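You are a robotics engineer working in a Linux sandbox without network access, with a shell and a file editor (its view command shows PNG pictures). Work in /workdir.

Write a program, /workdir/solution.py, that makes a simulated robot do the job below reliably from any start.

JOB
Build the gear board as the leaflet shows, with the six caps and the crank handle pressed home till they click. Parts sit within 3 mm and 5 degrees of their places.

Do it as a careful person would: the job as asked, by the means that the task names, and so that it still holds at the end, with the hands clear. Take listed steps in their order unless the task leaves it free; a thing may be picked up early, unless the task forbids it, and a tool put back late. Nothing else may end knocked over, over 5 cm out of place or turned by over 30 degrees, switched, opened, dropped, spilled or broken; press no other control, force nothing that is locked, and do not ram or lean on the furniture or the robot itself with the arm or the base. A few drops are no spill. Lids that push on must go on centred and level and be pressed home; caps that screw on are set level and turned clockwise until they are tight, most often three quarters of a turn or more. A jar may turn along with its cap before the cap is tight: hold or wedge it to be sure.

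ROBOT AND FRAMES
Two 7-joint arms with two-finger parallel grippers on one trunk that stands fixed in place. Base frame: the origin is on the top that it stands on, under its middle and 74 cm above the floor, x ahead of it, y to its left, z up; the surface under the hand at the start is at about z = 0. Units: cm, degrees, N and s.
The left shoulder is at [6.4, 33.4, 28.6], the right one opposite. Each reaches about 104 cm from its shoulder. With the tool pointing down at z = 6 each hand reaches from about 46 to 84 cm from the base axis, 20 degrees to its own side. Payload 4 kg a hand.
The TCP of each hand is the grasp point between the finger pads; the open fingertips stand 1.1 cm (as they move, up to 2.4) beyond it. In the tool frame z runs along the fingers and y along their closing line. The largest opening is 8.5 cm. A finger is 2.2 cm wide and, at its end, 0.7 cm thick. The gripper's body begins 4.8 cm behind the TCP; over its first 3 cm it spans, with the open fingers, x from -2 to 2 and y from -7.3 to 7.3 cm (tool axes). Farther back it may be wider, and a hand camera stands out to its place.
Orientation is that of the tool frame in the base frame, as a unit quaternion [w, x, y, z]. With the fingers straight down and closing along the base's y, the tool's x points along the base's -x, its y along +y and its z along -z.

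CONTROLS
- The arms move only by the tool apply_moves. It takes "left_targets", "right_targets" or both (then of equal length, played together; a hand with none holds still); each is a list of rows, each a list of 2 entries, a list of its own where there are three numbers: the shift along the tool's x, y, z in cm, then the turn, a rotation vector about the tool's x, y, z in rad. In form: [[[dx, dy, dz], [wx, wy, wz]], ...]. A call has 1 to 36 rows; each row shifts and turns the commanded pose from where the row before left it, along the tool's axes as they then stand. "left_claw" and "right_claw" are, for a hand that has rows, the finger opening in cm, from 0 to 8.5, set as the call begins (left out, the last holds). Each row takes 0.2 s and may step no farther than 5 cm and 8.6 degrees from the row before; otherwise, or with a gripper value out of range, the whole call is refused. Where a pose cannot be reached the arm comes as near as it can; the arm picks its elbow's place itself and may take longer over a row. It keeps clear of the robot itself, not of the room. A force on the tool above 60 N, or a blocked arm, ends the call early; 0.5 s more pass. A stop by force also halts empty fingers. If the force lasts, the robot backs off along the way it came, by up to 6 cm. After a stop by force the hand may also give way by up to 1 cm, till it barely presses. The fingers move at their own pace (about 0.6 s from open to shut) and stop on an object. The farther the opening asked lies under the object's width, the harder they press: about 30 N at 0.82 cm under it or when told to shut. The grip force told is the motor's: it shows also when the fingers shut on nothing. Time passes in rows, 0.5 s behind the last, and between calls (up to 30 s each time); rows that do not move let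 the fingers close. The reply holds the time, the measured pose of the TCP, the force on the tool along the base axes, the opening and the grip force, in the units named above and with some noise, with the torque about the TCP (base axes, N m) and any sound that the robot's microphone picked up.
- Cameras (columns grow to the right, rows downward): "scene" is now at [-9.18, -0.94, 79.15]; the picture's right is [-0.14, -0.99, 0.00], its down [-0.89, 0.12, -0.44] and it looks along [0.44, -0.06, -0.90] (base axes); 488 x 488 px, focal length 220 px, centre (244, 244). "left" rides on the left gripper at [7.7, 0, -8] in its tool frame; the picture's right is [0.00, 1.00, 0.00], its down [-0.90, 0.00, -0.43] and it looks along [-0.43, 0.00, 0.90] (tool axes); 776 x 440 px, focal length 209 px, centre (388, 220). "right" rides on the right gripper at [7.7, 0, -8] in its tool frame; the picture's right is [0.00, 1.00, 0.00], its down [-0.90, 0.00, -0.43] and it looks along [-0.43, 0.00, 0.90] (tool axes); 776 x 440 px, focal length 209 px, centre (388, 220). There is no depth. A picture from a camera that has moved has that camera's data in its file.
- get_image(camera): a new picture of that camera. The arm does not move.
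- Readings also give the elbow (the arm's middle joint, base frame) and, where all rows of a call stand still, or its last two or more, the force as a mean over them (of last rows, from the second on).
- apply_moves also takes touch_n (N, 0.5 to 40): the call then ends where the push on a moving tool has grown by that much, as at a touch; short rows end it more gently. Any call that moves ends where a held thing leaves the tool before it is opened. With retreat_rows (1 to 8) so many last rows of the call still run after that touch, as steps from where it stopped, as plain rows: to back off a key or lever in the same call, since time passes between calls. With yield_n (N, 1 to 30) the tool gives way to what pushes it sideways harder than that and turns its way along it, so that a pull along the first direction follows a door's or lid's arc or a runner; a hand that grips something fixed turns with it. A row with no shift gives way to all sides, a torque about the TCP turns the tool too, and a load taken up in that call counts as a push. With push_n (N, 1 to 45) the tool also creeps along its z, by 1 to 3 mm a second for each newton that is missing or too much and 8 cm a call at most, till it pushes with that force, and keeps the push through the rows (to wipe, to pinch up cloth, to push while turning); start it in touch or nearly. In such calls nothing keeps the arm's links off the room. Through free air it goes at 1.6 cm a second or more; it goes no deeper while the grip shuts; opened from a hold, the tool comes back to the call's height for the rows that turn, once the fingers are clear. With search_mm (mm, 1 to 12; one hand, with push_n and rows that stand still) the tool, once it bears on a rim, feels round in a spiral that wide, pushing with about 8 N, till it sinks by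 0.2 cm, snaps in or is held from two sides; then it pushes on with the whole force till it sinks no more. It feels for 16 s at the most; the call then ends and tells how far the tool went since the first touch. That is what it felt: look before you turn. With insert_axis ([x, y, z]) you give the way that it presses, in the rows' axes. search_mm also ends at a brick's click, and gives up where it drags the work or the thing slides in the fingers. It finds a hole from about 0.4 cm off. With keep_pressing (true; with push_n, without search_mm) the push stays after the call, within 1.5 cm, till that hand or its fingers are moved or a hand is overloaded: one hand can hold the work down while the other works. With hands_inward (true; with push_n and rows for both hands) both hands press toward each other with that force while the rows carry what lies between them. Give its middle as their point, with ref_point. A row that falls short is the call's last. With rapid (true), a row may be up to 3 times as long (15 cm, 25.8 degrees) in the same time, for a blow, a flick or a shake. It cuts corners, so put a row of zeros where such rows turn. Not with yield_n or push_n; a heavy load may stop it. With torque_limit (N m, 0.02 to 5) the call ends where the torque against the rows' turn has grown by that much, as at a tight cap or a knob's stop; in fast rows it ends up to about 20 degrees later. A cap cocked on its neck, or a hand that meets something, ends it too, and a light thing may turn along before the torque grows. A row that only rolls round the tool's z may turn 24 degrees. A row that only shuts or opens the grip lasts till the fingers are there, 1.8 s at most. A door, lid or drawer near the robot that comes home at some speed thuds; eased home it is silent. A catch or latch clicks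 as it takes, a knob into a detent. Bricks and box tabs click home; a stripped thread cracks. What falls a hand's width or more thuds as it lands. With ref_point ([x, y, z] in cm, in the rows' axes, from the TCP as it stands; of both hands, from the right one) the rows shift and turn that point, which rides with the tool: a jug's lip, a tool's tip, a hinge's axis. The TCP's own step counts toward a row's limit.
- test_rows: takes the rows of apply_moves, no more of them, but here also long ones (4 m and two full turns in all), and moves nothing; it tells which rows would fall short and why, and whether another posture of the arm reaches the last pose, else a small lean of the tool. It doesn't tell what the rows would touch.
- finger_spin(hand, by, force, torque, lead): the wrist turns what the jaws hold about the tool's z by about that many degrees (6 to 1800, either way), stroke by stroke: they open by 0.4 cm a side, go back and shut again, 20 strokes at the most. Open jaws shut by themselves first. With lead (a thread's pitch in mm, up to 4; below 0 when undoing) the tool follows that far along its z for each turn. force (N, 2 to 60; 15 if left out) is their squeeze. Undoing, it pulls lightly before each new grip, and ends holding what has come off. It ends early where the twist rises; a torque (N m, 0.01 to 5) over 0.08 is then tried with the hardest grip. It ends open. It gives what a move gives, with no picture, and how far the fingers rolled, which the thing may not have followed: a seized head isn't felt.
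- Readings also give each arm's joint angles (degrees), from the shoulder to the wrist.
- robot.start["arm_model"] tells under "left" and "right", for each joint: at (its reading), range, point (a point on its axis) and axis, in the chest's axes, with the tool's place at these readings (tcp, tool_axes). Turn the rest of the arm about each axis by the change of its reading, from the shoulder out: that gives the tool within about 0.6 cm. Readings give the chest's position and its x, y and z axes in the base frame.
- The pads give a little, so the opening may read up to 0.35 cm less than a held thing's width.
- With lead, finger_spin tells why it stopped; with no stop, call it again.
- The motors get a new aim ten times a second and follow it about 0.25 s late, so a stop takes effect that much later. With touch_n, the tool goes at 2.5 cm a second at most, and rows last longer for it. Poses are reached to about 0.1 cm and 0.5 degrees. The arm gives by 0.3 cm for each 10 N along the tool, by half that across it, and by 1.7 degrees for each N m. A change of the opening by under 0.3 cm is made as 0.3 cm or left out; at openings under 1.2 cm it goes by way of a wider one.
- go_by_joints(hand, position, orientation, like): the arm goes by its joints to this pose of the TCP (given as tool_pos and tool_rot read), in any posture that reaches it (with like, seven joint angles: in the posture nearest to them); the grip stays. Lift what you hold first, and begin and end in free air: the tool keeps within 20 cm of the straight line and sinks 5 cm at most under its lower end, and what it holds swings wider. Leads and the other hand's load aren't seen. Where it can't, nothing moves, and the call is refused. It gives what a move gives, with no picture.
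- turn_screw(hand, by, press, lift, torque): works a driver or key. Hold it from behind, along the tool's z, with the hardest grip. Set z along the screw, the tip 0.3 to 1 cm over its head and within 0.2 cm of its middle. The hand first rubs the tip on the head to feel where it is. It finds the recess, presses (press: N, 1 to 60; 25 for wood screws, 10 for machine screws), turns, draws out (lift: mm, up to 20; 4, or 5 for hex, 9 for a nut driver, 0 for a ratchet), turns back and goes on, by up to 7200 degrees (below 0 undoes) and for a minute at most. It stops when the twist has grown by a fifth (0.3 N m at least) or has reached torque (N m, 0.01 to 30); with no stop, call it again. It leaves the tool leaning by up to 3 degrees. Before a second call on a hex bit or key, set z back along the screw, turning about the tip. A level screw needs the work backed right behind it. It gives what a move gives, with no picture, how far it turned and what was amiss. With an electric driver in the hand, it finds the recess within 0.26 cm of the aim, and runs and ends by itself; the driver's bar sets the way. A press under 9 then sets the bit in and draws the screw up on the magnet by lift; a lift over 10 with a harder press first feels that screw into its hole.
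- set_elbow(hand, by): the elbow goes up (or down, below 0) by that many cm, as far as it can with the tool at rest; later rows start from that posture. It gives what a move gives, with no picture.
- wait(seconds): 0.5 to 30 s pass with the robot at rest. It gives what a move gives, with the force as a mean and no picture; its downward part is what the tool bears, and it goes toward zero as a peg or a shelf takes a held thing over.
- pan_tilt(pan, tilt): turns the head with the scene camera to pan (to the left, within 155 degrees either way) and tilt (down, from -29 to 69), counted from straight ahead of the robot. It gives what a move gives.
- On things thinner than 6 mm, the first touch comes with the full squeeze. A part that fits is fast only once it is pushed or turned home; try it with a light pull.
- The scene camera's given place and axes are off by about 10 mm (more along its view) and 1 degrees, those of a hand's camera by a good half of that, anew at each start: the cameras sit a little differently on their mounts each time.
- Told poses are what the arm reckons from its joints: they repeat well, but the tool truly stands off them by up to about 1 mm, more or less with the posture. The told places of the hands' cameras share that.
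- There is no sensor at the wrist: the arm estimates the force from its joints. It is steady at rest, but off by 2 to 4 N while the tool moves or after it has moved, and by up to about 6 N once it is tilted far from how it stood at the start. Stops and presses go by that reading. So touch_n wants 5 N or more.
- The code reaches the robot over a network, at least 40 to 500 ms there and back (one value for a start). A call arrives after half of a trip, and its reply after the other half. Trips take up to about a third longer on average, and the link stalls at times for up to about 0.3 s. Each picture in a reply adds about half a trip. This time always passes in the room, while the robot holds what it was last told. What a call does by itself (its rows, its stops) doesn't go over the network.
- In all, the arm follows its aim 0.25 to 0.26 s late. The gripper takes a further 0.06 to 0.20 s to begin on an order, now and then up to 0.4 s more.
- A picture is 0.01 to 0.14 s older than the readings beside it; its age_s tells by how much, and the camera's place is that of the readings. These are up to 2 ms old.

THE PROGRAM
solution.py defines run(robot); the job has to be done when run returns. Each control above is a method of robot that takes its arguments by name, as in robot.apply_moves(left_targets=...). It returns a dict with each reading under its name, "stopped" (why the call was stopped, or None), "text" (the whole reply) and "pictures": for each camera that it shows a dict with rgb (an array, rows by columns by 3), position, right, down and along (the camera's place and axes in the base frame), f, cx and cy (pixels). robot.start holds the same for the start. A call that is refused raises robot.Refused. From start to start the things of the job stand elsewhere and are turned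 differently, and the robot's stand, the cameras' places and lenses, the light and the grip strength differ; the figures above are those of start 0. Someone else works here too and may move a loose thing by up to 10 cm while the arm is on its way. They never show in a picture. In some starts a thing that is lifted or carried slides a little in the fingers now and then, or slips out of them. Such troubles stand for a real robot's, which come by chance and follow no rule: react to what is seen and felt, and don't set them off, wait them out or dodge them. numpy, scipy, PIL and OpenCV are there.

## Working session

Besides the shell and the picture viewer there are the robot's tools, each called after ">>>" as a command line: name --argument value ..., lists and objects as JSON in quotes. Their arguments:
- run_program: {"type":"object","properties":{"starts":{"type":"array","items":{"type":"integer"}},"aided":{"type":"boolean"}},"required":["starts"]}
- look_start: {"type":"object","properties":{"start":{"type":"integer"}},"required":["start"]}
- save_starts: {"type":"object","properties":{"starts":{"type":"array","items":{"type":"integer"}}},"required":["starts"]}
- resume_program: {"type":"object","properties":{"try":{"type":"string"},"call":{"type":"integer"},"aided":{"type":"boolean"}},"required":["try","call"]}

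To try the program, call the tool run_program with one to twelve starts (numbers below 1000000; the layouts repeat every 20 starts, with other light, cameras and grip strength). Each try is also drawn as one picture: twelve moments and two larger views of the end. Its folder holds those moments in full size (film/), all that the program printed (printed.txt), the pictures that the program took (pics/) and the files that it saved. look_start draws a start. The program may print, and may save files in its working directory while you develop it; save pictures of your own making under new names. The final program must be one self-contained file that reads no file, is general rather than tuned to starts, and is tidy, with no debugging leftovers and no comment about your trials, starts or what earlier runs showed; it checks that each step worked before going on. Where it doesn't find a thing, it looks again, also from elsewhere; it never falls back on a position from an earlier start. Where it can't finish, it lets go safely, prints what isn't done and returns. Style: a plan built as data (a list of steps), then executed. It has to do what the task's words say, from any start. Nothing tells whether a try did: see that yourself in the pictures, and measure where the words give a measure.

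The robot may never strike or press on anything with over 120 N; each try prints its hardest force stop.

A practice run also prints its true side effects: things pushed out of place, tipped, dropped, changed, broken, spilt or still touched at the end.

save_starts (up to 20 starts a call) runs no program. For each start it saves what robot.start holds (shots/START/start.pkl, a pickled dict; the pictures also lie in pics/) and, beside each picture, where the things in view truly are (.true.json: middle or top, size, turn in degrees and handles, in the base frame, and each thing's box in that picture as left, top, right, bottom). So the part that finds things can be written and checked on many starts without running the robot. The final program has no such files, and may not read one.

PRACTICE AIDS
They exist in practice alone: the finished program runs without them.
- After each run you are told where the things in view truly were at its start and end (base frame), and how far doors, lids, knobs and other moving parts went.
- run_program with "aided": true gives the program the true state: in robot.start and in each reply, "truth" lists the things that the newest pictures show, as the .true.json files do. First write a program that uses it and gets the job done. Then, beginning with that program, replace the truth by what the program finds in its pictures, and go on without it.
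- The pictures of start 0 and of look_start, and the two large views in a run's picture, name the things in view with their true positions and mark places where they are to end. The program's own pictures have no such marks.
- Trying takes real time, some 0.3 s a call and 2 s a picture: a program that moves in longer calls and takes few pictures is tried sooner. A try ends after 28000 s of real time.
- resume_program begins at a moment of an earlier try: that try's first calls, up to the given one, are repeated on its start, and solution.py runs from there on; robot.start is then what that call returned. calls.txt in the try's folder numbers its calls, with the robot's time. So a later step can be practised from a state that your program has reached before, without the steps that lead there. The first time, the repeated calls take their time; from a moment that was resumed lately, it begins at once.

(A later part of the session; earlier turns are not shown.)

View /workdir/dev/a.png

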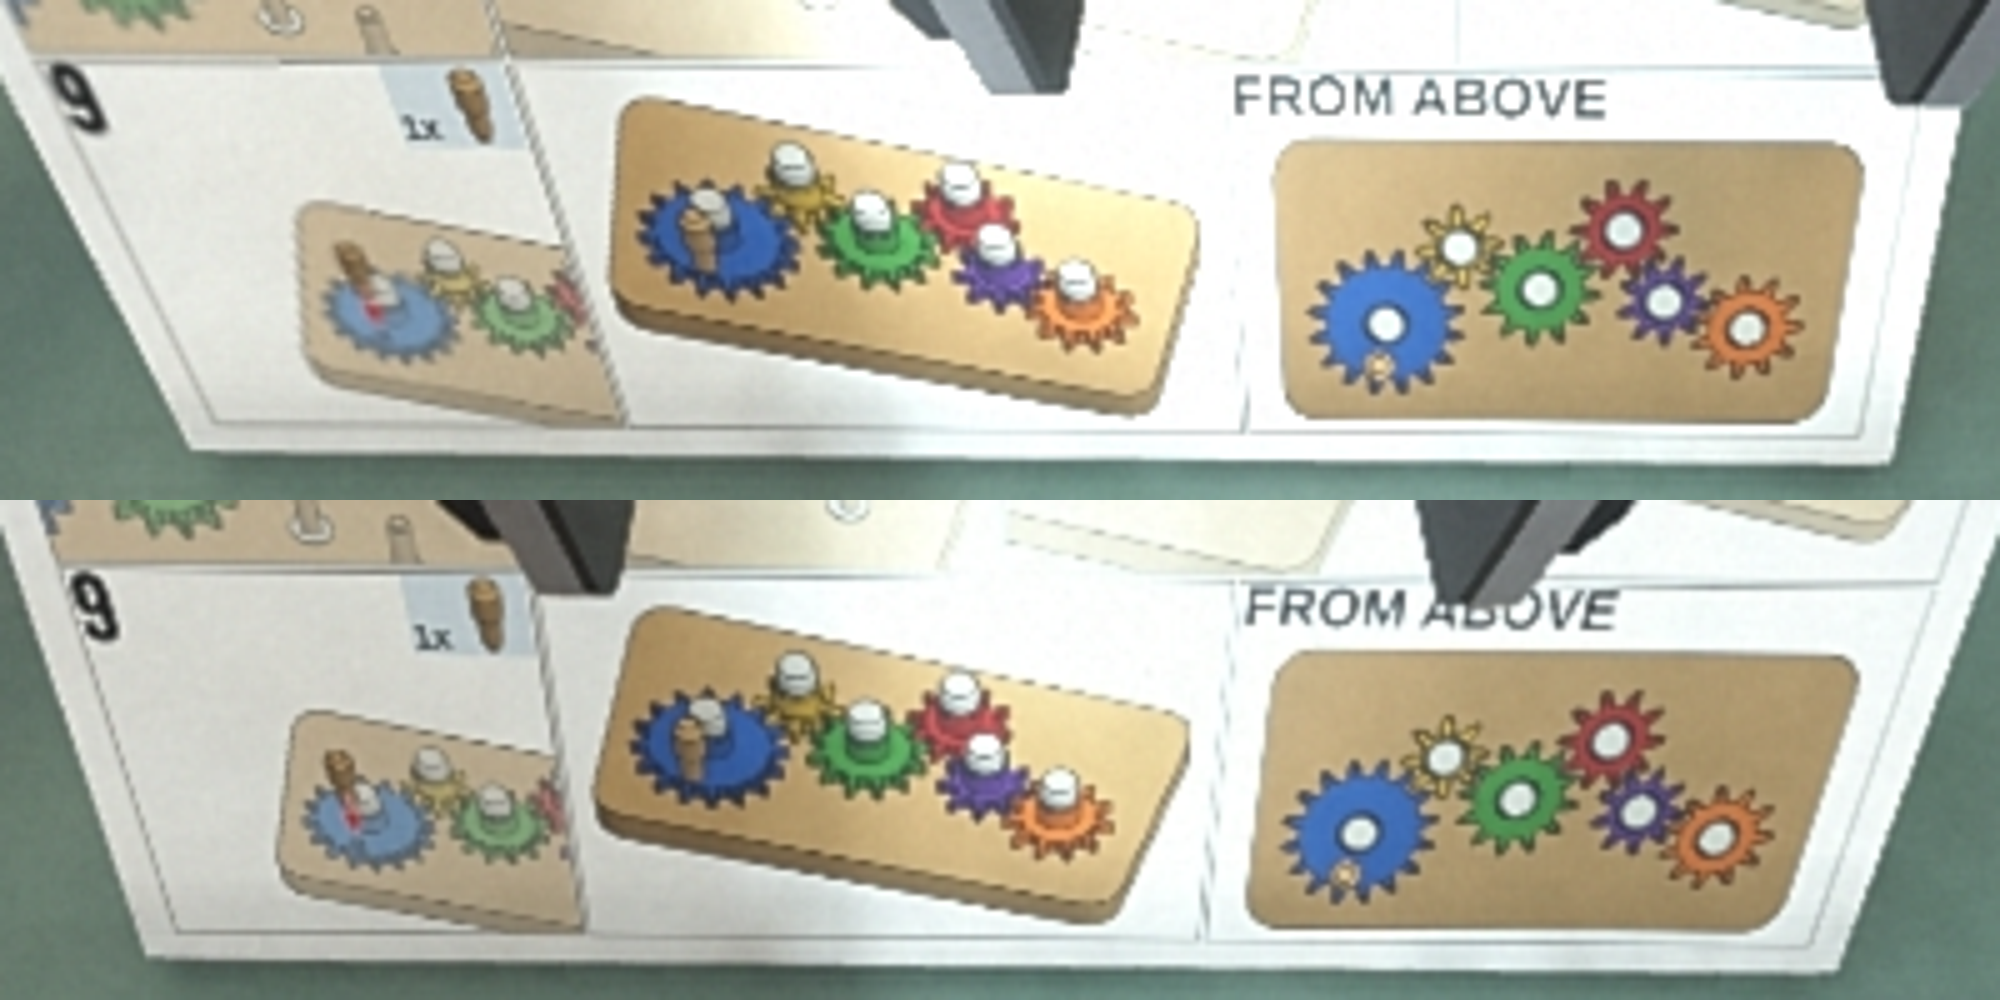

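View /workdir/runs/002_start0/film.png

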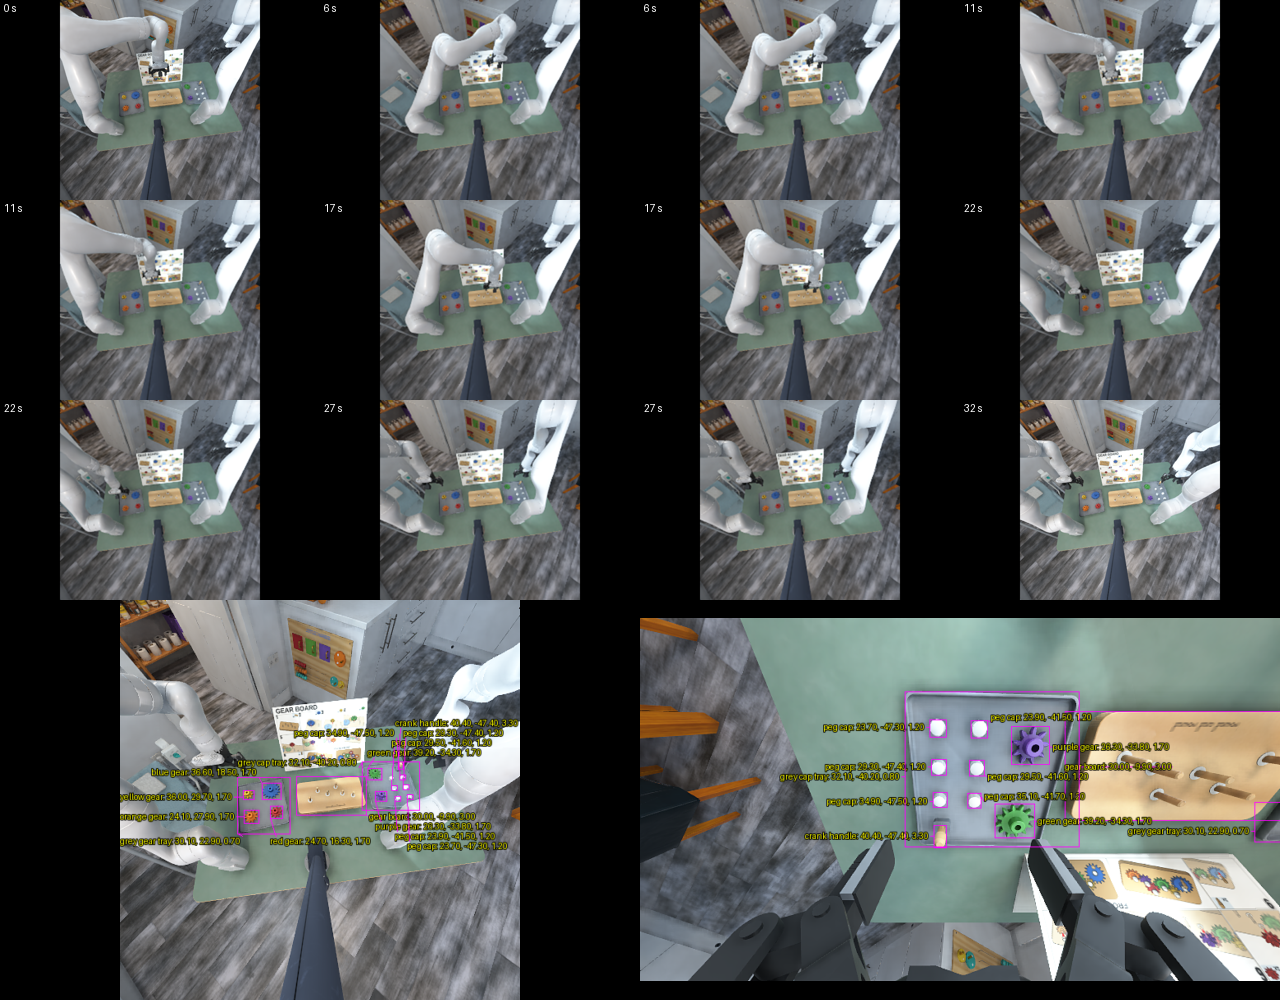

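```bash
cd /workdir; cat > dev/base0.py <<'E'
import numpy as np, pickle, time
from scipy.spatial.transform import Rotation as Ro
np.set_printoptions(precision=3,suppress=True,linewidth=200)
DOWN=np.diag([-1.,1,-1])
Ry=lambda a:Ro.from_euler('y',a,degrees=True).as_matrix()
Rz=lambda a:Ro.from_euler('z',a,degrees=True).as_matrix()
Rx=lambda a:Ro.from_euler('x',a,degrees=True).as_matrix()
def ori(yaw,tilt=0): return Rz(yaw)@Ry(tilt)@DOWN
class H:
    def __init__(s,robot,name):
        s.robot,s.name=robot,name; s.sh=np.array([6.,33. if name=='left' else -33.]); s.upd(robot.start)
    def upd(s,r):
        s.r=r; n=s.name; s.p=np.array(r[n+'_tool_pos']); q=r[n+'_tool_rot']; s.R=Ro.from_quat([*q[1:],q[0]]).as_matrix()
        s.w=r[n+'_width']; s.F=np.array(r[n+'_ft_force']); s.j=r[n+'_joint angles']
    def az(s,p): d=np.array(p[:2])-s.sh; return np.degrees(np.arctan2(d[1],d[0]))
    def rows(s,poses):
        p,R=s.p,s.R; out=[]
        for p1,R1 in poses:
            out.append([[float(x) for x in R.T@(p1-p)],[float(x) for x in Ro.from_matrix(R.T@R1).as_rotvec()]]); p,R=p1,R1
        return out
    def call(s,rows,claw=None,show=False,**kw):
        if claw is not None: kw[s.name+'_claw']=claw
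        r=s.robot.apply_moves(**{s.name+'_targets':rows},**kw); s.upd(r)
        extra=[l for l in r['text'].split('\n') if not l.startswith(('left_','right_','chest','head','time_s','left joints','right joints'))]
        print(f"  t{r['time_s']} {s.name} p{s.p} w{s.w} g{r[s.name+'_gripper_force']} F{s.F} T{r[s.name+'_ft_torque']} stop={r['stopped']} {extra if extra else ''}")
        return r
    def line(s,p,R=None,step=3.,still=0,**kw):
        p=np.array(p,float); R=s.R if R is None else R
        w=Ro.from_matrix(s.R.T@R).as_rotvec()
        n=int(max(1,np.ceil(np.linalg.norm(p-s.p)/step),np.ceil(np.degrees(np.linalg.norm(w))/7)))
        poses=[(s.p+(p-s.p)*k/n,s.R@Ro.from_rotvec(w*k/n).as_matrix()) for k in range(1,n+1)]+[(p,R)]*still
        return s.call(s.rows(poses),**kw)
    def cyl(s,p,R):
        d=p[:2]-s.sh; az=s.az(p); M=R@DOWN; yaw=np.degrees(np.arctan2(-M[0,1],M[1,1])); tilt=np.degrees(np.arctan2(-M[2,0],M[2,2]))
        return np.array([np.hypot(*d),az,p[2],(yaw-az+40)%360-40,tilt])
    def go(s,p,yaw,tilt=0,**kw):
        p=np.array(p,float); a=s.cyl(s.p,s.R); b=s.cyl(p,ori(yaw,tilt))
        def at(t):
            r,az,z,rho,ti=a+(b-a)*t
            return np.array([*(s.sh+r*np.array([np.cos(np.radians(az)),np.sin(np.radians(az))])),z]),ori(az+rho,ti)
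        for n in range(1,200):
            poses=[at(k/n) for k in range(1,n+1)]; rows=s.rows(poses)
            if all(np.linalg.norm(r[0])<3.5 and np.linalg.norm(r[1])<0.13 for r in rows): break
        for i in range(0,n,36): r=s.call(s.rows(poses[i:i+36]),**kw)
        print('     err',s.p-p,np.degrees(Ro.from_matrix(s.R@ori(yaw,tilt).T).as_rotvec()),s.j)
        return r
    def pic(s,name):
        r=s.robot.get_image(camera=s.name); P=dict(r['pictures'][s.name]); P.update(p=s.p,R=s.R,w=s.w,j=s.j,truth=r.get('truth'),hand=s.name)
        pickle.dump(P,open(name+'.pkl','wb')); return P
def truth(r,name): return [t for t in r['truth'] if t['name']==name]
E
cat dev/base0.py - > solution.py <<'E'
def run(robot):
    L,R=H(robot,'left'),H(robot,'right')
    k=0
    def shot(h,p,yaw,tilt=0,**kw):
        nonlocal k
        h.go(p,yaw,tilt,**kw); h.line(p,ori(yaw,tilt),still=1); print('     err2',h.p-p); h.pic(f'v{k:02d}'); k+=1
    # board, left hand
    for p,yaw,t in [((33,-10,16),0,0),((32,-4,10),0,0),((32,-15,10),0,0),((32,-10,10),-30,10),((30,-6,11),60,0),((28,-6,11),120,0),((28,-10,11),180,0),((28,-10,11),180,15),((30,-10,12),90,-15),((33,-10,12),0,20)]:
        shot(L,p,yaw,t)
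    for p,yaw,t in [((36,18,14),0,0),((40,18,7),0,15),((38,18,7),0,0),((36,20,7),90,0),((37,21,7),180,0),((39,30,7),20,15),((29,16,7),0,20),((28,28,7),20,20),((28,22,10),20,20)]:
        shot(L,p,yaw,t)
    L.go((34,25,20),10)
    R.go((36,-42,18),20)
    for p,yaw,t in [((36,-42,14),20,0),((42,-34,8),20,15),((30,-33,8),20,20),((33,-44,8),0,15),((40,-43,10),90,0),((40,-47,10),150,0),((45,-47,9),0,-15),((43,-47,11),0,15)]:
        shot(R,p,yaw,t)
    R.go((36,-42,16),20)
    for p,yaw,t in [((33,-10,14),60,0),((32,-4,10),70,0),((32,-15,10),60,10),((30,-10,10),150,0)]:
        shot(R,p,yaw,t)
    R.go((36,-42,20),20)
    # leaflet close-ups
    L.go((36,-10,20),0)
    for p,yaw,t in [((46,-21,13),0,-15),((46,-19,14),0,-20),((45,-8,13),0,-15)]:
        shot(L,p,yaw,t)
    L.go((36,-10,20),0)
    for w in (4,2.6,0):
        L.line(L.p,still=4,claw=w); L.pic(f'w{w}')
E
```

```text
(no output)
```

>>> run_program --starts '[0]' --aided true

```text
start 0: the program ran to its end; ended at 132 s after 114 calls; force stops 0; side effects: none; picture: runs/003_start0/film.png
truly, at the start (base frame, cm): gear board middle [30.0, -9.9, 3.0], turned -90.0 degrees; blue gear middle [36.6, 18.5, 1.7], turned -84.0 degrees; yellow gear middle [36.0, 29.7, 1.7], turned -47.0 degrees; green gear middle [39.2, -34.3, 1.7], turned -17.0 degrees; red gear middle [24.7, 16.3, 1.7], turned 27.0 degrees; purple gear middle [26.3, -33.8, 1.7], turned 57.0 degrees; orange gear middle [24.1, 27.9, 1.7], turned 101.0 degrees; peg cap middle [23.9, -41.5, 1.2], turned -136.0 degrees; peg cap middle [23.7, -47.3, 1.2], turned -136.0 degrees; peg cap middle [29.5, -41.6, 1.2], turned -136.0 degrees; peg cap middle [29.3, -47.4, 1.2], turned -136.0 degrees; peg cap middle [35.1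, -41.7, 1.2], turned -136.0 degrees; peg cap middle [34.9, -47.5, 1.2], turned -136.0 degrees; crank handle middle [40.4, -47.4, 3.3], turned -136.0 degrees; leaflet middle [57.0, -9.9, 13.3], turned -90.0 degrees; grey cap tray middle [32.1, -40.2, 0.8], turned -91.0 degrees
truly, at the end (base frame, cm): gear board middle [30.0, -9.9, 3.0], turned -90.0 degrees; blue gear middle [36.6, 18.5, 1.7], turned -84.0 degrees; yellow gear middle [36.0, 29.7, 1.7], turned -47.0 degrees; green gear middle [39.2, -34.3, 1.7], turned -17.0 degrees; red gear middle [24.7, 16.3, 1.7], turned 27.0 degrees; purple gear middle [26.3, -33.8, 1.7], turned 57.0 degrees; orange gear middle [24.1, 27.9, 1.7], turned 101.0 degrees; peg cap middle [23.9, -41.5, 1.2], turned -136.0 degrees; peg cap middle [23.7, -47.3, 1.2], turned -136.0 degrees; peg cap middle [29.5, -41.6, 1.2], turned -136.0 degrees; peg cap middle [29.3, -47.4, 1.2], turned -136.0 degrees; peg cap middle [35.1, -41.7, 1.2], turned -136.0 degrees; peg cap middle [34.9, -47.5, 1.2], turned -136.0 degrees; crank handle middle [40.4, -47.4, 3.3], turned -136.0 degrees; grey cap tray middle [32.1, -40.2, 0.8], turned -91.0 degrees; leaflet middle [57.0, -9.9, 13.3], turned -90.0 degrees
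0.04]
  t103.1 right p[ 31.96 -15.01  10.09] w8.53 g0.1 F[-0.7 -0.3  0.1] T[0.08, -0.2, 0.17] stop=None 
     err [-0.04 -0.01  0.09] [-0.113 -0.131 -0.01 ] [47.9, 26.2, 12.8, 119.4, -2.0, 44.1, -154.5]
  t104.3 right p[ 32.05 -14.97   9.97] w8.53 g0.0 F[-1.1 -0.7  0.6] T[0.12, -0.28, 0.18] stop=None 
     err2 [ 0.05  0.03 -0.03]
  t107.7 right p[ 30.01 -10.01   9.99] w8.53 g0.1 F[-0.6 -0.1  0.5] T[-0.07, -0.2, 0.04] stop=None 
     err [ 0.01 -0.01 -0.01] [0.03  0.111 0.093] [31.3, 23.9, -15.7, 124.1, 11.3, 33.4, -85.1]
  t108.7 right p[ 30.01 -10.02  10.  ] w8.53 g0.0 F[-0.5 -0.3  0.5] T[-0.03, -0.2, 0.04] stop=None 
     err2 [ 0.01 -0.02  0.  ]
  t113.2 right p[ 35.94 -42.02  20.03] w8.53 g0.0 F[-0.5 -0.1  0.8] T[-0.03, -0.14, 0.06] stop=None 
     err [-0.06 -0.02  0.03] [ 0.305 -0.412 -0.077] [3.4, 8.5, 23.7, 119.8, -4.8, 52.2, -137.2]
  t116.4 left p[35.97 -9.97 19.83] w8.53 g0.0 F[-0.9  0.2 -0.8] T[0.01, 0.06, 0.03] stop=None 
     err [-0.03  0.03 -0.17] [ 0.458 -0.115  0.115] [44.6, 35.8, -18.4, 78.7, 11.9, 67.6, 115.6]
  t118.1 left p[ 45.94 -21.13  13.12] w8.53 g0.1 F[-2.  -0.1 -0.1] T[0.04, -0.28, -0.04] stop=None 
     err [-0.06 -0.13  0.12] [-0.129  0.409  0.099] [54.7, 53.4, -10.8, 57.5, 23.9, 64.1, 109.8]
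  t119.1 left p[ 46.08 -21.01  13.02] w8.53 g0.1 F[-1.8 -0.5  0.5] T[0.07, -0.29, 0.04] stop=None 
     err2 [ 0.08 -0.01  0.02]
  t120.0 left p[ 45.94 -18.96  13.97] w8.53 g0.1 F[-1.5 -0.6 -0.1] T[0.16, -0.37, 0.06] stop=None 
     err [-0.06  0.04 -0.03] [ 0.08  -0.169 -0.452] [56.7, 48.5, -7.8, 67.5, 28.3, 57.4, 105.1]
  t121.0 left p[ 46.06 -18.98  14.03] w8.53 g0.0 F[-1.7 -1.3 -0.7] T[0.24, -0.41, 0.04] stop=None 
     err2 [0.06 0.02 0.03]
  t122.5 left p[44.93 -8.   12.97] w8.53 g0.1 F[-1.4 -1.5 -1. ] T[0.37, -0.45, 0.06] stop=None 
     err [-0.07  0.   -0.03] [-0.341 -0.174 -0.045] [46.9, 38.7, -9.6, 88.5, 25.2, 46.5, 109.5]
  t123.5 left p[45.03 -8.02 12.92] w8.53 g0.1 F[-2.2 -1.5 -1.2] T[0.3, -0.46, 0.07] stop=None 
     err2 [ 0.03 -0.02 -0.08]
  t125.2 left p[ 35.94 -10.08  20.05] w8.53 g0.0 F[ 0.6  0.  -1.4] T[0.2, 0.15, -0.03] stop=None 
     err [-0.06 -0.08  0.05] [ 0.344 -0.344 -0.115] [44.3, 35.8, -19.2, 78.6, 12.4, 67.8, 115.3]
  t127.4 left p[ 35.96 -10.08  20.03] w3.95 g0.0 F[ 0.6 -0.1 -1.4] T[0.2, 0.15, -0.02] stop=None 
  t129.3 left p[ 35.96 -10.08  20.02] w2.55 g0.0 F[ 0.6 -0.1 -1.3] T[0.2, 0.14, -0.03] stop=None 
  t131.4 left p[ 35.96 -10.08  20.02] w0.0 g24.3 F[ 0.7 -0.1 -1.3] T[0.2, 0.15, -0.02] stop=None
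```

```bash
cd /workdir; grep -E "err|stop=[^N]|\['" runs/003_start0/printed.txt | cut -c1-150 | head -70; cat > dev/show3.py <<'E'
import pickle,glob,numpy as np
from PIL import Image
from scipy.spatial.transform import Rotation as Ro
np.set_printoptions(precision=3,suppress=True,linewidth=200)
fs=sorted(glob.glob('runs/003_start0/v*.pkl'))
V=[pickle.load(open(f,'rb')) for f in fs]
for i,P in enumerate(V[::2]):
    C=np.array([P['right'],P['down'],P['along']]).T
    print(i*2,P['hand'],P['R'].T@(P['position']-P['p']),Ro.from_matrix(P['R'].T@C).as_rotvec(degrees=True))
M=Image.new('RGB',(776*3,440*4))
for i,k in enumerate([1,3,4,6,11,13,15,16,17,20,21,25]):
    M.paste(Image.fromarray(V[k]['rgb']),((i%3)*776,(i//3)*440))
M.save('dev/b.png')
E
python3 dev/show3.py
```

```text
     err [ 0.01 -0.02  0.04] [0.115 0.    0.   ] [52.3, 35.1, -8.8, 86.2, 6.0, 59.2, 117.4]
     err2 [0.   0.   0.03]
     err [ 0.01  0.07 -0.1 ] [0.    0.115 0.   ] [49.5, 34.2, -7.5, 102.1, 6.0, 44.0, 119.9]
     err2 [ 0.04 -0.06  0.05]
     err [ 0.   -0.08  0.  ] [0.115 0.115 0.115] [56.9, 44.1, -8.1, 81.4, 6.8, 55.1, 113.3]
     err2 [-0.04  0.03 -0.02]
     err [-0.05  0.02  0.03] [-0.048  0.112 -0.128] [45.8, 46.0, -18.4, 80.6, 9.0, 64.1, 145.8]
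     err2 [ 0.07  0.01 -0.06]
     err [ 0.   -0.01 -0.04] [ 0.057 -0.099  0.257] [64.3, 33.4, 8.9, 100.8, -6.6, 46.3, 67.4]
     err2 [-0.04 -0.02  0.07]
     err [ 0.07  0.06 -0.11] [-0.099  0.057 -0.101] [77.1, 33.6, 24.9, 103.5, -18.8, 46.8, 17.2]
     err2 [-0.06 -0.03  0.  ]
     err [ 0.01 -0.06  0.04] [ 0.458 -0.229  0.229] [88.2, 40.7, 40.6, 96.0, -30.6, 55.2, -36.7]
     err2 [0.   0.1  0.03]
     err [ 0.02 -0.03 -0.03] [-0.069  0.523 -0.356] [102.9, 41.3, 49.4, 103.5, -25.9, 42.5, -44.6]
     err2 [ 0.01 -0.02  0.03]
     err [-0.04  0.06 -0.07] [ 0.114 -0.3   -0.203] [74.9, 45.3, 18.6, 77.8, -5.7, 71.6, 32.5]
     err2 [ 0.04 -0.06  0.07]
     err [-0.07  0.04 -0.03] [-0.153  0.149 -0.206] [40.1, 47.6, -16.4, 75.3, -4.0, 70.6, 129.3]
     err2 [0.05 0.02 0.06]
     err [ 0.01 -0.05  0.02] [-0.115 -0.344  0.115] [17.7, 18.2, -10.9, 120.9, 5.3, 41.0, 147.9]
     err2 [ 0.02 -0.05  0.03]
     err [-0.01  0.06 -0.07] [0.03  0.061 0.227] [11.3, 38.5, -12.1, 105.0, 2.6, 51.2, 156.1]
     err2 [-0.03  0.02  0.  ]
     err [ 0.01 -0.03  0.07] [-0.115  0.    -0.229] [18.4, 29.1, -8.5, 122.2, 8.3, 29.2, 147.0]
     err2 [ 0.06 -0.02 -0.04]
     err [-0.04  0.03  0.02] [ 0.162 -0.162  0.081] [36.9, 26.9, 17.7, 127.9, -17.0, 27.2, 84.2]
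     err2 [ 0.    0.   -0.01]
     err [ 0.02  0.03 -0.02] [-0.344 -0.115  0.115] [52.1, 31.8, 42.9, 127.6, -40.0, 34.4, 20.7]
     err2 [ 0.   -0.02 -0.01]
     err [ 0.02 -0.06 -0.02] [-0.134 -0.211 -0.119] [-4.9, 34.5, -7.1, 113.2, -2.1, 46.4, 160.4]
     err2 [-0.02  0.05 -0.04]
     err [-0.02 -0.06  0.01] [0.378 0.149 0.166] [15.7, 34.5, -15.4, 118.4, -1.3, 45.9, 151.0]
     err2 [0.02 0.06 0.  ]
     err [-0.09  0.02  0.08] [-0.189 -0.017  0.163] [-5.9, 29.6, -10.4, 129.3, -4.9, 40.0, 160.1]
     err2 [ 0.03 -0.04 -0.02]
     err [ 0.03 -0.03 -0.09] [ 0.26  -0.073 -0.043] [2.6, 26.0, -13.7, 126.1, -7.5, 45.1, 150.3]
     err2 [0.03 0.04 0.04]
     err [-0.07  0.06  0.01] [-0.457 -0.04  -0.016] [2.3, 6.4, -14.1, 122.1, 1.4, 51.5, 152.9]
     err [-0.07  0.03  0.03] [ 0.04  -0.226  0.036] [6.2, 10.9, 27.1, 121.9, -6.8, 48.5, -134.9]
     err [-0.03 -0.05 -0.1 ] [0.206 0.153 0.036] [3.9, 16.3, 25.9, 125.5, -11.1, 40.5, -130.4]
     err2 [0.12 0.03 0.01]
     err [-0.05  0.03 -0.03] [ 0.07  -0.06  -0.151] [18.9, 36.8, 24.5, 108.0, -11.0, 52.3, -149.4]
     err2 [ 0.   -0.06  0.04]
     err [ 0.01 -0.02  0.05] [0.053 0.025 0.235] [24.8, 30.3, 25.4, 125.7, -8.2, 45.9, -153.4]
     err2 [ 0.02 -0.02  0.05]
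     err [-0.08 -0.03 -0.03] [-0.287  0.061 -0.425] [4.1, 31.9, 29.8, 121.1, -12.8, 45.4, -146.6]
     err2 [ 0.01 -0.06 -0.03]
     err [0.01 0.01 0.08] [-0.243 -0.405  0.162] [-15.3, 24.4, 1.6, 121.1, -1.1, 34.2, -72.2]
     err2 [-0.03  0.05 -0.03]
     err [-0.01  0.03  0.02] [-0.111  0.03   0.455] [-34.2, 27.0, -15.6, 117.9, 11.9, 36.6, -19.1]
     err2 [-0.02  0.04  0.02]
     err [ 0.02 -0.07  0.07] [-0.114 -0.061 -0.015] [-14.9, 26.3, 12.7, 124.7, -38.0, 19.7, -119.5]
     err2 [ 0.06  0.03 -0.04]
     err [-0.01 -0.03  0.07] [0.    0.061 0.   ] [3.5, 38.4, 32.6, 99.1, -14.9, 62.2, -145.8]
     err2 [-0.01 -0.05 -0.06]
     err [-0.03  0.05  0.04] [ 0.08  -0.451 -0.19 ] [8.2, 13.4, 30.2, 124.2, -9.9, 44.2, -131.7]
     err [-0.08  0.01  0.02] [-0.214  0.141  0.001] [47.6, 19.8, 9.2, 117.9, -4.4, 42.9, -155.7]
     err2 [-0.02  0.    0.02]
     err [-0.03 -0.06 -0.09] [-0.066  0.094  0.369] [51.9, 27.9, 5.6, 114.5, -4.3, 37.9, -153.2]
     err2 [0.07 0.02 0.04]
     err [-0.04 -0.01  0.09] [-0.113 -0.131 -0.01 ] [47.9, 26.2, 12.8, 119.4, -2.0, 44.1, -154.5]
     err2 [ 0.05  0.03 -0.03]
     err [ 0.01 -0.01 -0.01] [0.03  0.111 0.093] [31.3, 23.9, -15.7, 124.1, 11.3, 33.4, -85.1]
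     err2 [ 0.01 -0.02  0.  ]
     err [-0.06 -0.02  0.03] [ 0.305 -0.412 -0.077] [3.4, 8.5, 23.7, 119.8, -4.8, 52.2, -137.2]
     err [-0.03  0.03 -0.17] [ 0.458 -0.115  0.115] [44.6, 35.8, -18.4, 78.7, 11.9, 67.6, 115.6]
     err [-0.06 -0.13  0.12] [-0.129  0.409  0.099] [54.7, 53.4, -10.8, 57.5, 23.9, 64.1, 109.8]
     err2 [ 0.08 -0.01  0.02]
     err [-0.06  0.04 -0.03] [ 0.08  -0.169 -0.452] [56.7, 48.5, -7.8, 67.5, 28.3, 57.4, 105.1]
0 left [ 7.726 -0.04  -7.965] [-19.916 -20.088  88.245]
2 left [ 7.7   -0.076 -7.99 ] [-19.836 -19.966  88.231]
4 left [ 7.742  0.019 -8.003] [-19.803 -19.893  88.271]
6 left [ 7.646  0.041 -7.995] [-20.142 -19.838  88.305]
8 left [ 7.695  0.05  -7.982] [-19.93  -19.762  88.398]
10 left [ 7.708 -0.005 -8.004] [-19.939 -20.109  88.195]
12 left [ 7.746 -0.007 -8.005] [-19.901 -20.03   88.232]
14 left [ 7.636  0.012 -7.992] [-20.143 -19.723  88.296]
16 left [ 7.686 -0.015 -7.99 ] [-19.753 -20.032  88.31 ]
18 left [ 7.697  0.013 -7.972] [-19.782 -20.117  88.344]
20 right [ 7.655  0.082 -8.144] [-19.752 -20.085  88.265]
22 right [ 7.706  0.104 -8.127] [-19.922 -20.137  88.275]
24 right [ 7.685 -0.056 -8.106] [-20.066 -19.837  88.232]
26 right [ 7.693  0.078 -8.119] [-19.828 -20.133  88.257]
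28 right [ 7.582 -0.031 -8.139] [-19.82  -19.757  88.296]
30 right [ 7.692 -0.049 -8.105] [-20.066 -19.849  88.27 ]
32 left [ 7.726 -0.024 -8.033] [-19.904 -20.015  88.191]
```

View /workdir/dev/b.png

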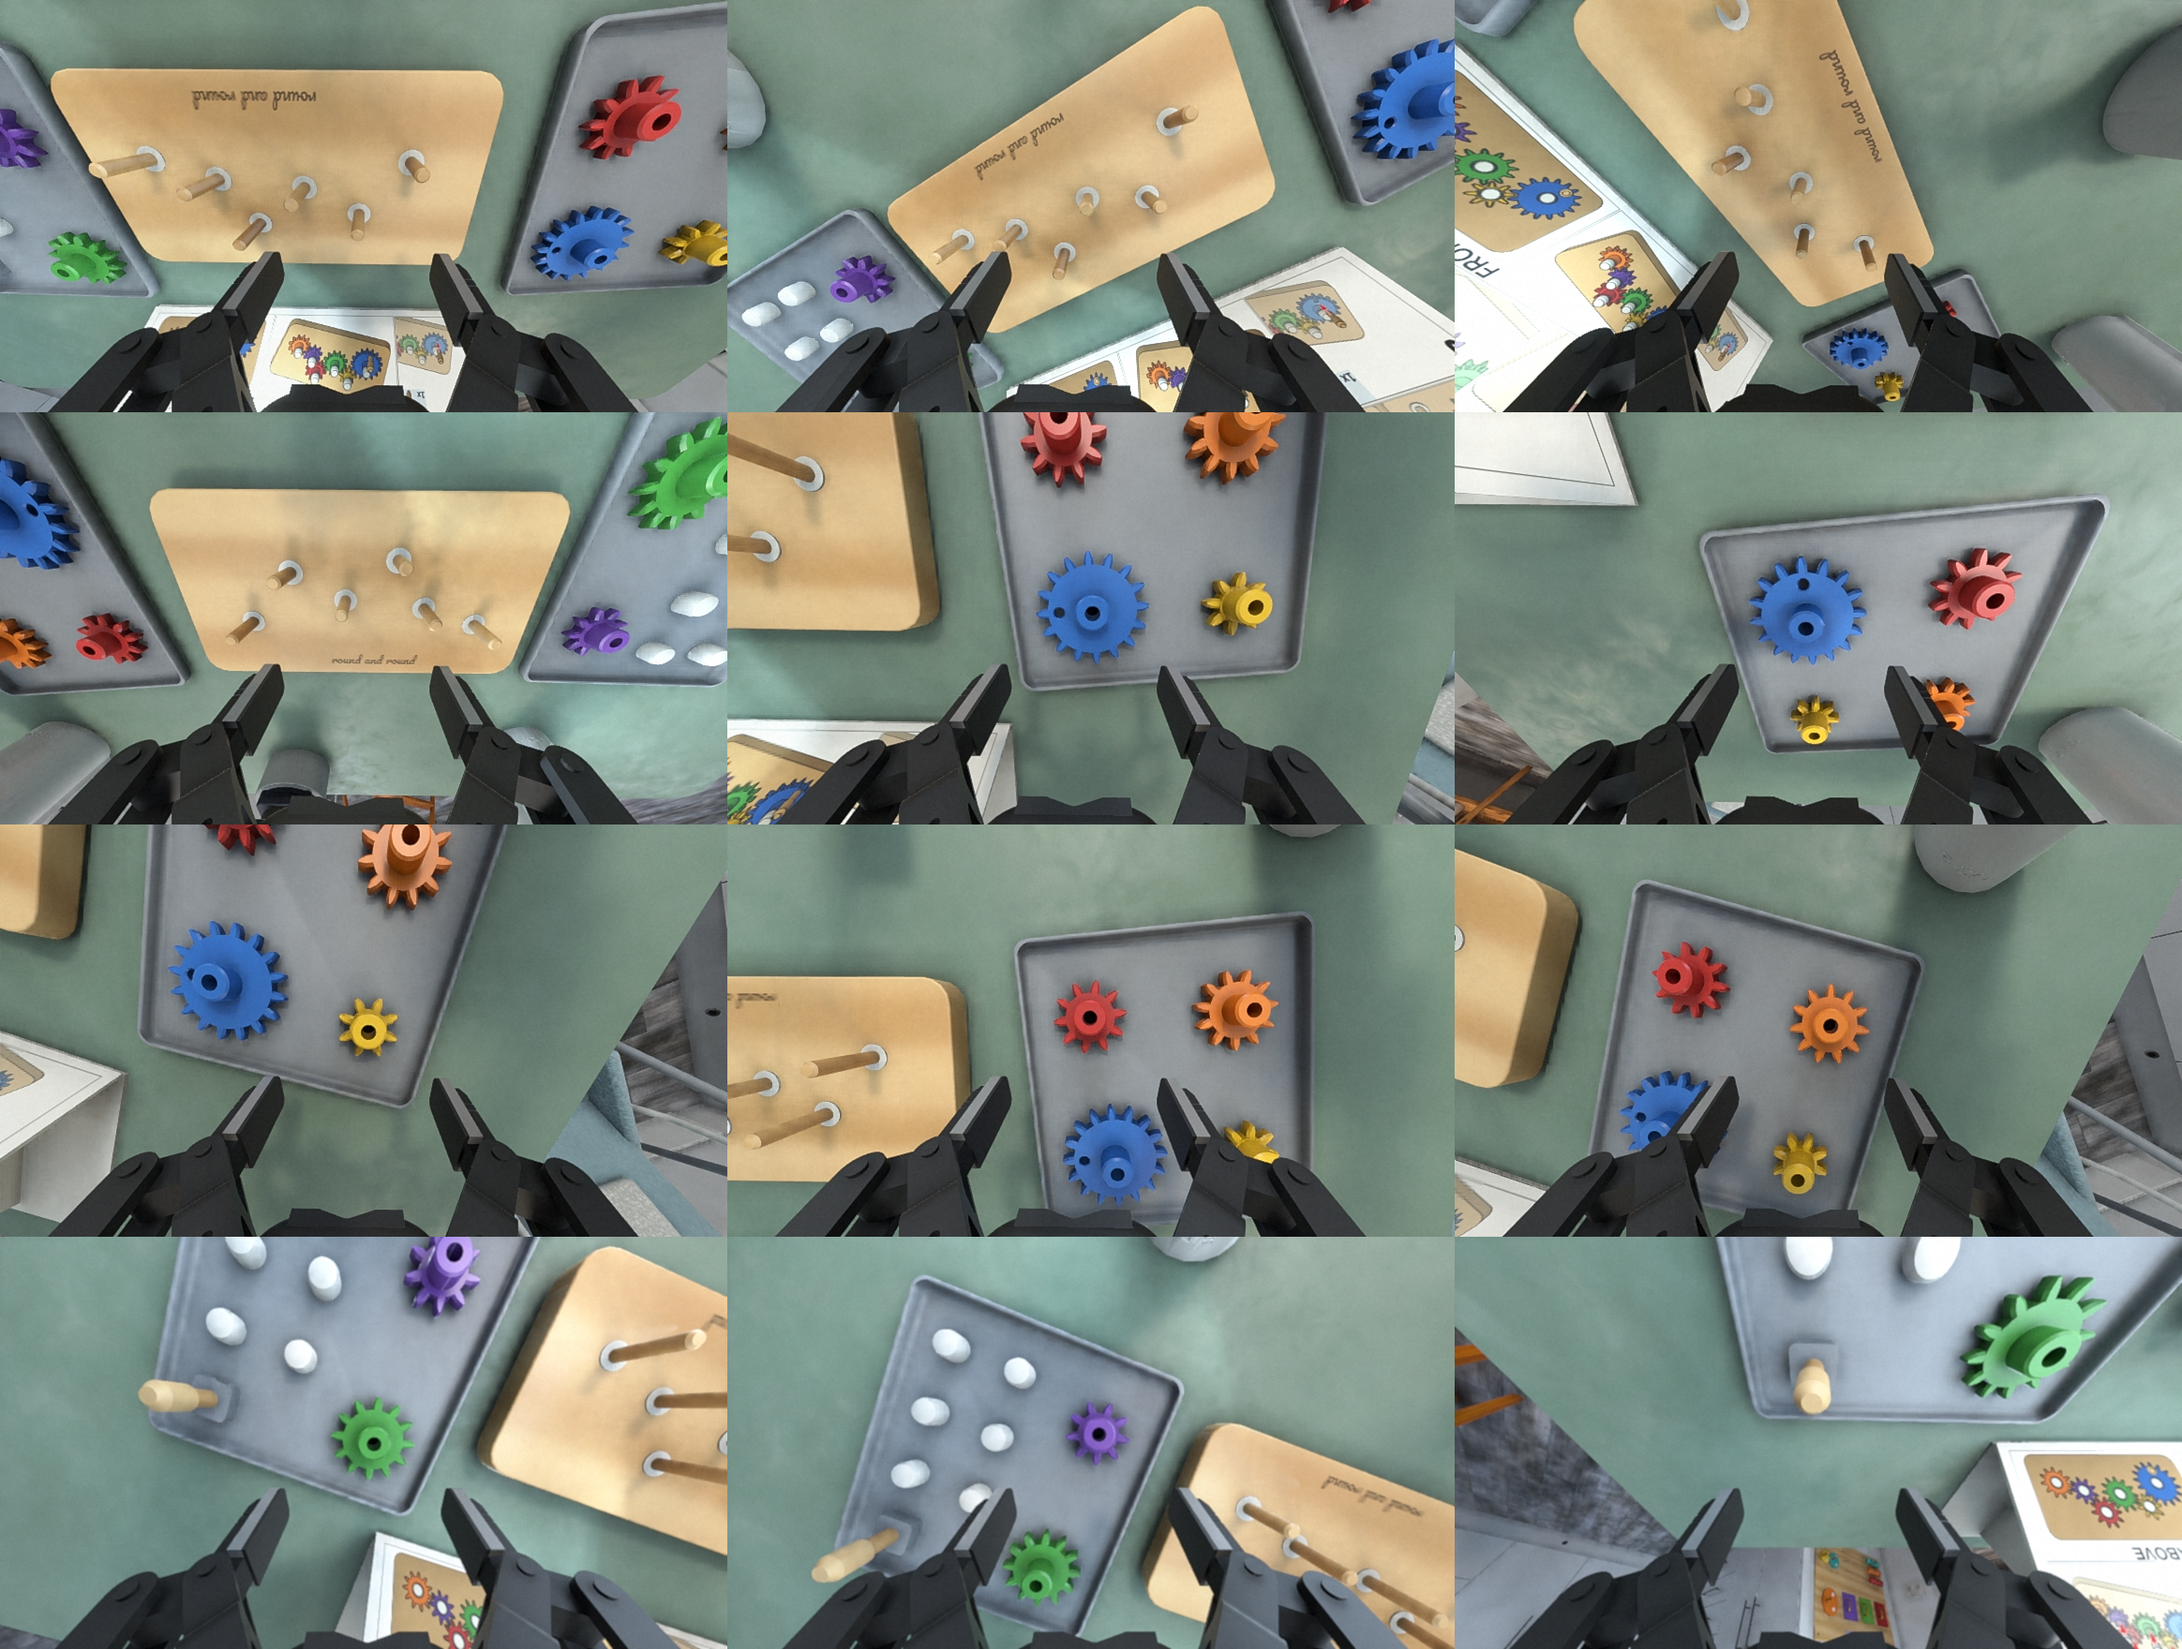

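```bash
cd /workdir; cat > dev/geo.py <<'E'
import pickle,glob,numpy as np,cv2
from scipy.spatial.transform import Rotation as Ro
from scipy.optimize import least_squares
from scipy.ndimage import map_coordinates,gaussian_filter
np.set_printoptions(precision=3,suppress=True,linewidth=200)
fs=sorted(glob.glob('runs/003_start0/v*.pkl'))
V=[pickle.load(open(f,'rb')) for f in fs]
NOM=Ro.from_rotvec([-19.92,-19.95,88.27],degrees=True).as_matrix()
def cam(P,c=np.zeros(6),mode=0):
    C=np.array([P['right'],P['down'],P['along']]).T; C=Ro.from_matrix(C).as_matrix(); o=np.array(P['position'])
    if mode==1: C=P['R']@NOM; o=P['p']+P['R']@np.array([7.7,0,-8 if P['hand']=='left' else -8.13])
    return o+C@c[:3],C@Ro.from_rotvec(c[3:6]).as_matrix()
def proj(oc,X,f=209.,k=0):
    q=(X-oc[0])@oc[1]; n=q[...,:2]/q[...,2:]; n=n*(1+k*(n**2).sum(-1,keepdims=True))
    return n*f+[388,220]
def rect(P,oc,x,y,z,hx,hy,res):
    gx,gy=np.meshgrid(x+np.arange(hx,-hx,-res),y+np.arange(hy,-hy,-res),indexing='ij')
    uv=proj(oc,np.dstack([gx,gy,gx*0+z])).astype(np.float32)
    return cv2.remap(P['rgb'],uv[...,0],uv[...,1],cv2.INTER_CUBIC)
if __name__=='__main__':
    ims=[rect(V[i],cam(V[i]),30,-9.9,1.8,10,17,0.05) for i in (0,1,4,6)]
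    cv2.imwrite('dev/a.png',np.vstack([np.hstack(ims[:2]),np.hstack(ims[2:])])[...,::-1])
E
python3 dev/geo.py
```

```text
(no output)
```

View /workdir/dev/a.png

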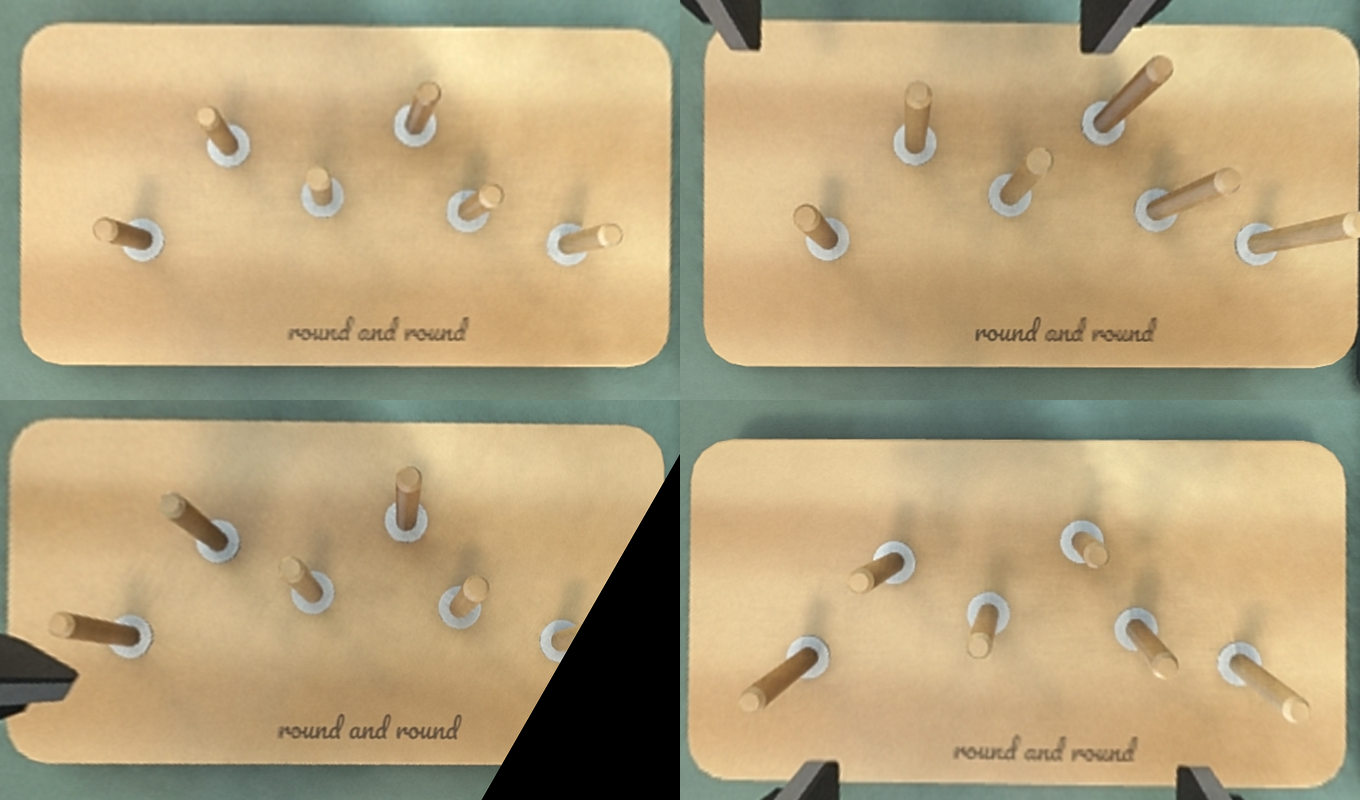

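```bash
cd /workdir; cat > dev/geo2.py <<'E'
from geo import *
import sys
def edges(F,uv,n,rng,pol):
    t=np.arange(-rng,rng+.01,.25)
    S=uv[:,None]+n[:,None]*t[None,:,None]
    v=map_coordinates(F,[S[...,1],S[...,0]],order=3,mode='nearest',prefilter=False)
    g=np.gradient(v,axis=1)*4*pol
    i=np.clip(g.argmax(1),1,len(t)-2); k=np.arange(len(uv))
    a,b,c=g[k,i-1],g[k,i],g[k,i+1]
    d=t[i]+.25*np.clip(.5*(a-c)/np.minimum(a-2*b+c,-1e-9),-1,1)
    return uv+n*d[:,None],b,(i>1)&(i<len(t)-2)
th=np.linspace(0,2*np.pi,40,endpoint=False); U=np.c_[np.cos(th),np.sin(th),0*th]
W=np.array([[28.0,-0.3],[32.6,-4.4],[30.1,-9.0],[33.6,-13.5],[29.4,-16.1],[27.8,-20.9]])
G=np.array([[36.6,18.5],[36,29.7],[39.2,-34.3],[24.7,16.3],[26.3,-33.8],[24.1,27.9]])
for P in V:
    I=P['rgb'].astype(np.float32); P['blue']=gaussian_filter((I[...,2]-I[...,0])/(I.sum(2)+30),.6); P['lum']=gaussian_filter(I.max(2),.5)/255
    P['dark']=cv2.dilate((I.max(2)<75).astype(np.uint8),np.ones((3,3)))
def circ(oc,c,r,f=209,k=0):
    uv=proj(oc,c+r*U,f,k); tg=np.roll(uv,-1,0)-np.roll(uv,1,0); n=np.c_[tg[:,1],-tg[:,0]]; n/=np.linalg.norm(n,axis=1)[:,None]
    n*=np.sign(((uv-uv.mean(0))*n).sum()); return uv,n
def centre(P,oc,c,r,kind,rng):
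    c=c.copy()
    uv=proj(oc,c)
    if (c-oc[0])@oc[1][:,2]<3 or not(25<uv[0]<750 and 20<uv[1]<262) or np.hypot(*(c-oc[0])[:2])>1.1*(oc[0][2]-c[2]): return None
    F=P['blue'] if kind=='w' else P['lum']; pol=-1 if kind=='w' else 1
    if rng>3:
        best=[]
        for dx in np.arange(-1.2,1.21,.1):
          for dy in np.arange(-1.2,1.21,.1):
            a=proj(oc,c+[dx,dy,0]+(r-.2)*U); b=proj(oc,c+[dx,dy,0]+(r+.2)*U)
            s=lambda a:map_coordinates(F,[a[:,1],a[:,0]],order=1,mode='nearest')
            best.append((np.mean(pol*(s(b)-s(a))),dx,dy))
        _,dx,dy=max(best); c+=[dx,dy,0]
    for it in range(3):
        uv,n=circ(oc,c,r); e,st,ok=edges(F,uv,n,2.5,pol)
        ok&=st>.4*np.percentile(st,75)
        if kind=='w':
            d=(c-oc[0])[:2]; d/=np.linalg.norm(d); ok&=(U[:,:2]@d<.7)
        if ok.sum()<20: return None
        res=least_squares(lambda x:((circ(oc,c+[x[0],x[1],0],x[2])[0]-e)*n).sum(1)[ok],[0,0,r],loss='soft_l1',f_scale=.3)
        c+=[*res.x[:2],0]; r=res.x[2]
    if np.std(res.fun)>.45: return None
    return proj(oc,c),r,np.std(res.fun)
x0=np.r_[np.zeros(12),W.ravel(),G.ravel(),2.3,3.0,209,0]
def unpack(x): return dict(left=x[:6],right=x[6:12]),np.r_[np.c_[x[12:24].reshape(6,2),np.full(6,x[36])],np.c_[x[24:36].reshape(6,2),np.full(6,x[37])]]
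x=x0
for it in range(2):
    cs,X=unpack(x); obs=[]
    for i,P in enumerate(V[:31]):
        oc=cam(P,cs[P['hand']])
        for j in range(12):
            m=centre(P,oc,X[j],1.0 if j<6 else .55,'w' if j<6 else 'b',5 if it==0 else 2)
            if m: obs.append((i,j,*m))
    print(len(obs),'radii',np.median([o[3] for o in obs if o[1]<6]),np.median([o[3] for o in obs if o[1]>=6]))
    for mode,lens in ((1,0),(0,1),(0,0)):
        def fun(x):
            cs,X=unpack(x); ocs=[cam(P,cs[P['hand']],mode) for P in V]
            return np.r_[np.concatenate([proj(ocs[i],X[j],x[38],x[39])-uv for i,j,uv,_,_ in obs]),(x[37]-3)*100,(x[38]-209)*(0 if lens else 100),x[39]*(0 if lens else 1e4)]
        res=least_squares(fun,x,loss='soft_l1',f_scale=.5,x_scale='jac'); cs,X=unpack(res.x)
        print(mode,lens,'rms',res.fun.std(),'med',np.median(abs(res.fun)),[(c[:3],np.degrees(c[3:])) for c in cs.values()],res.x[36:])
    x=res.x
print(X[:6]-[30,-9.9,0],X[6:,:2]-G); print(np.linalg.norm(np.diff(X[:6],axis=0),axis=1))
r=res.fun[:-3].reshape(-1,2)
for i in range(31):
    k=[n for n,o in enumerate(obs) if o[0]==i]
    if k: print(i,len(k),r[k].mean(0),r[k].std(0))
pickle.dump(x,open('dev/x0.pkl','wb'))
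E
PYTHONPATH=dev python3 dev/geo2.py
```

```text
Traceback (most recent call last):
  File "/workdir/dev/geo2.py", line 1, in <module>
    from geo import *
  File "/workdir/dev/geo.py", line 1, in <module>
    import pickle,glob,numpy as np,cv2
ModuleNotFoundError: No module named 'cv2'
```

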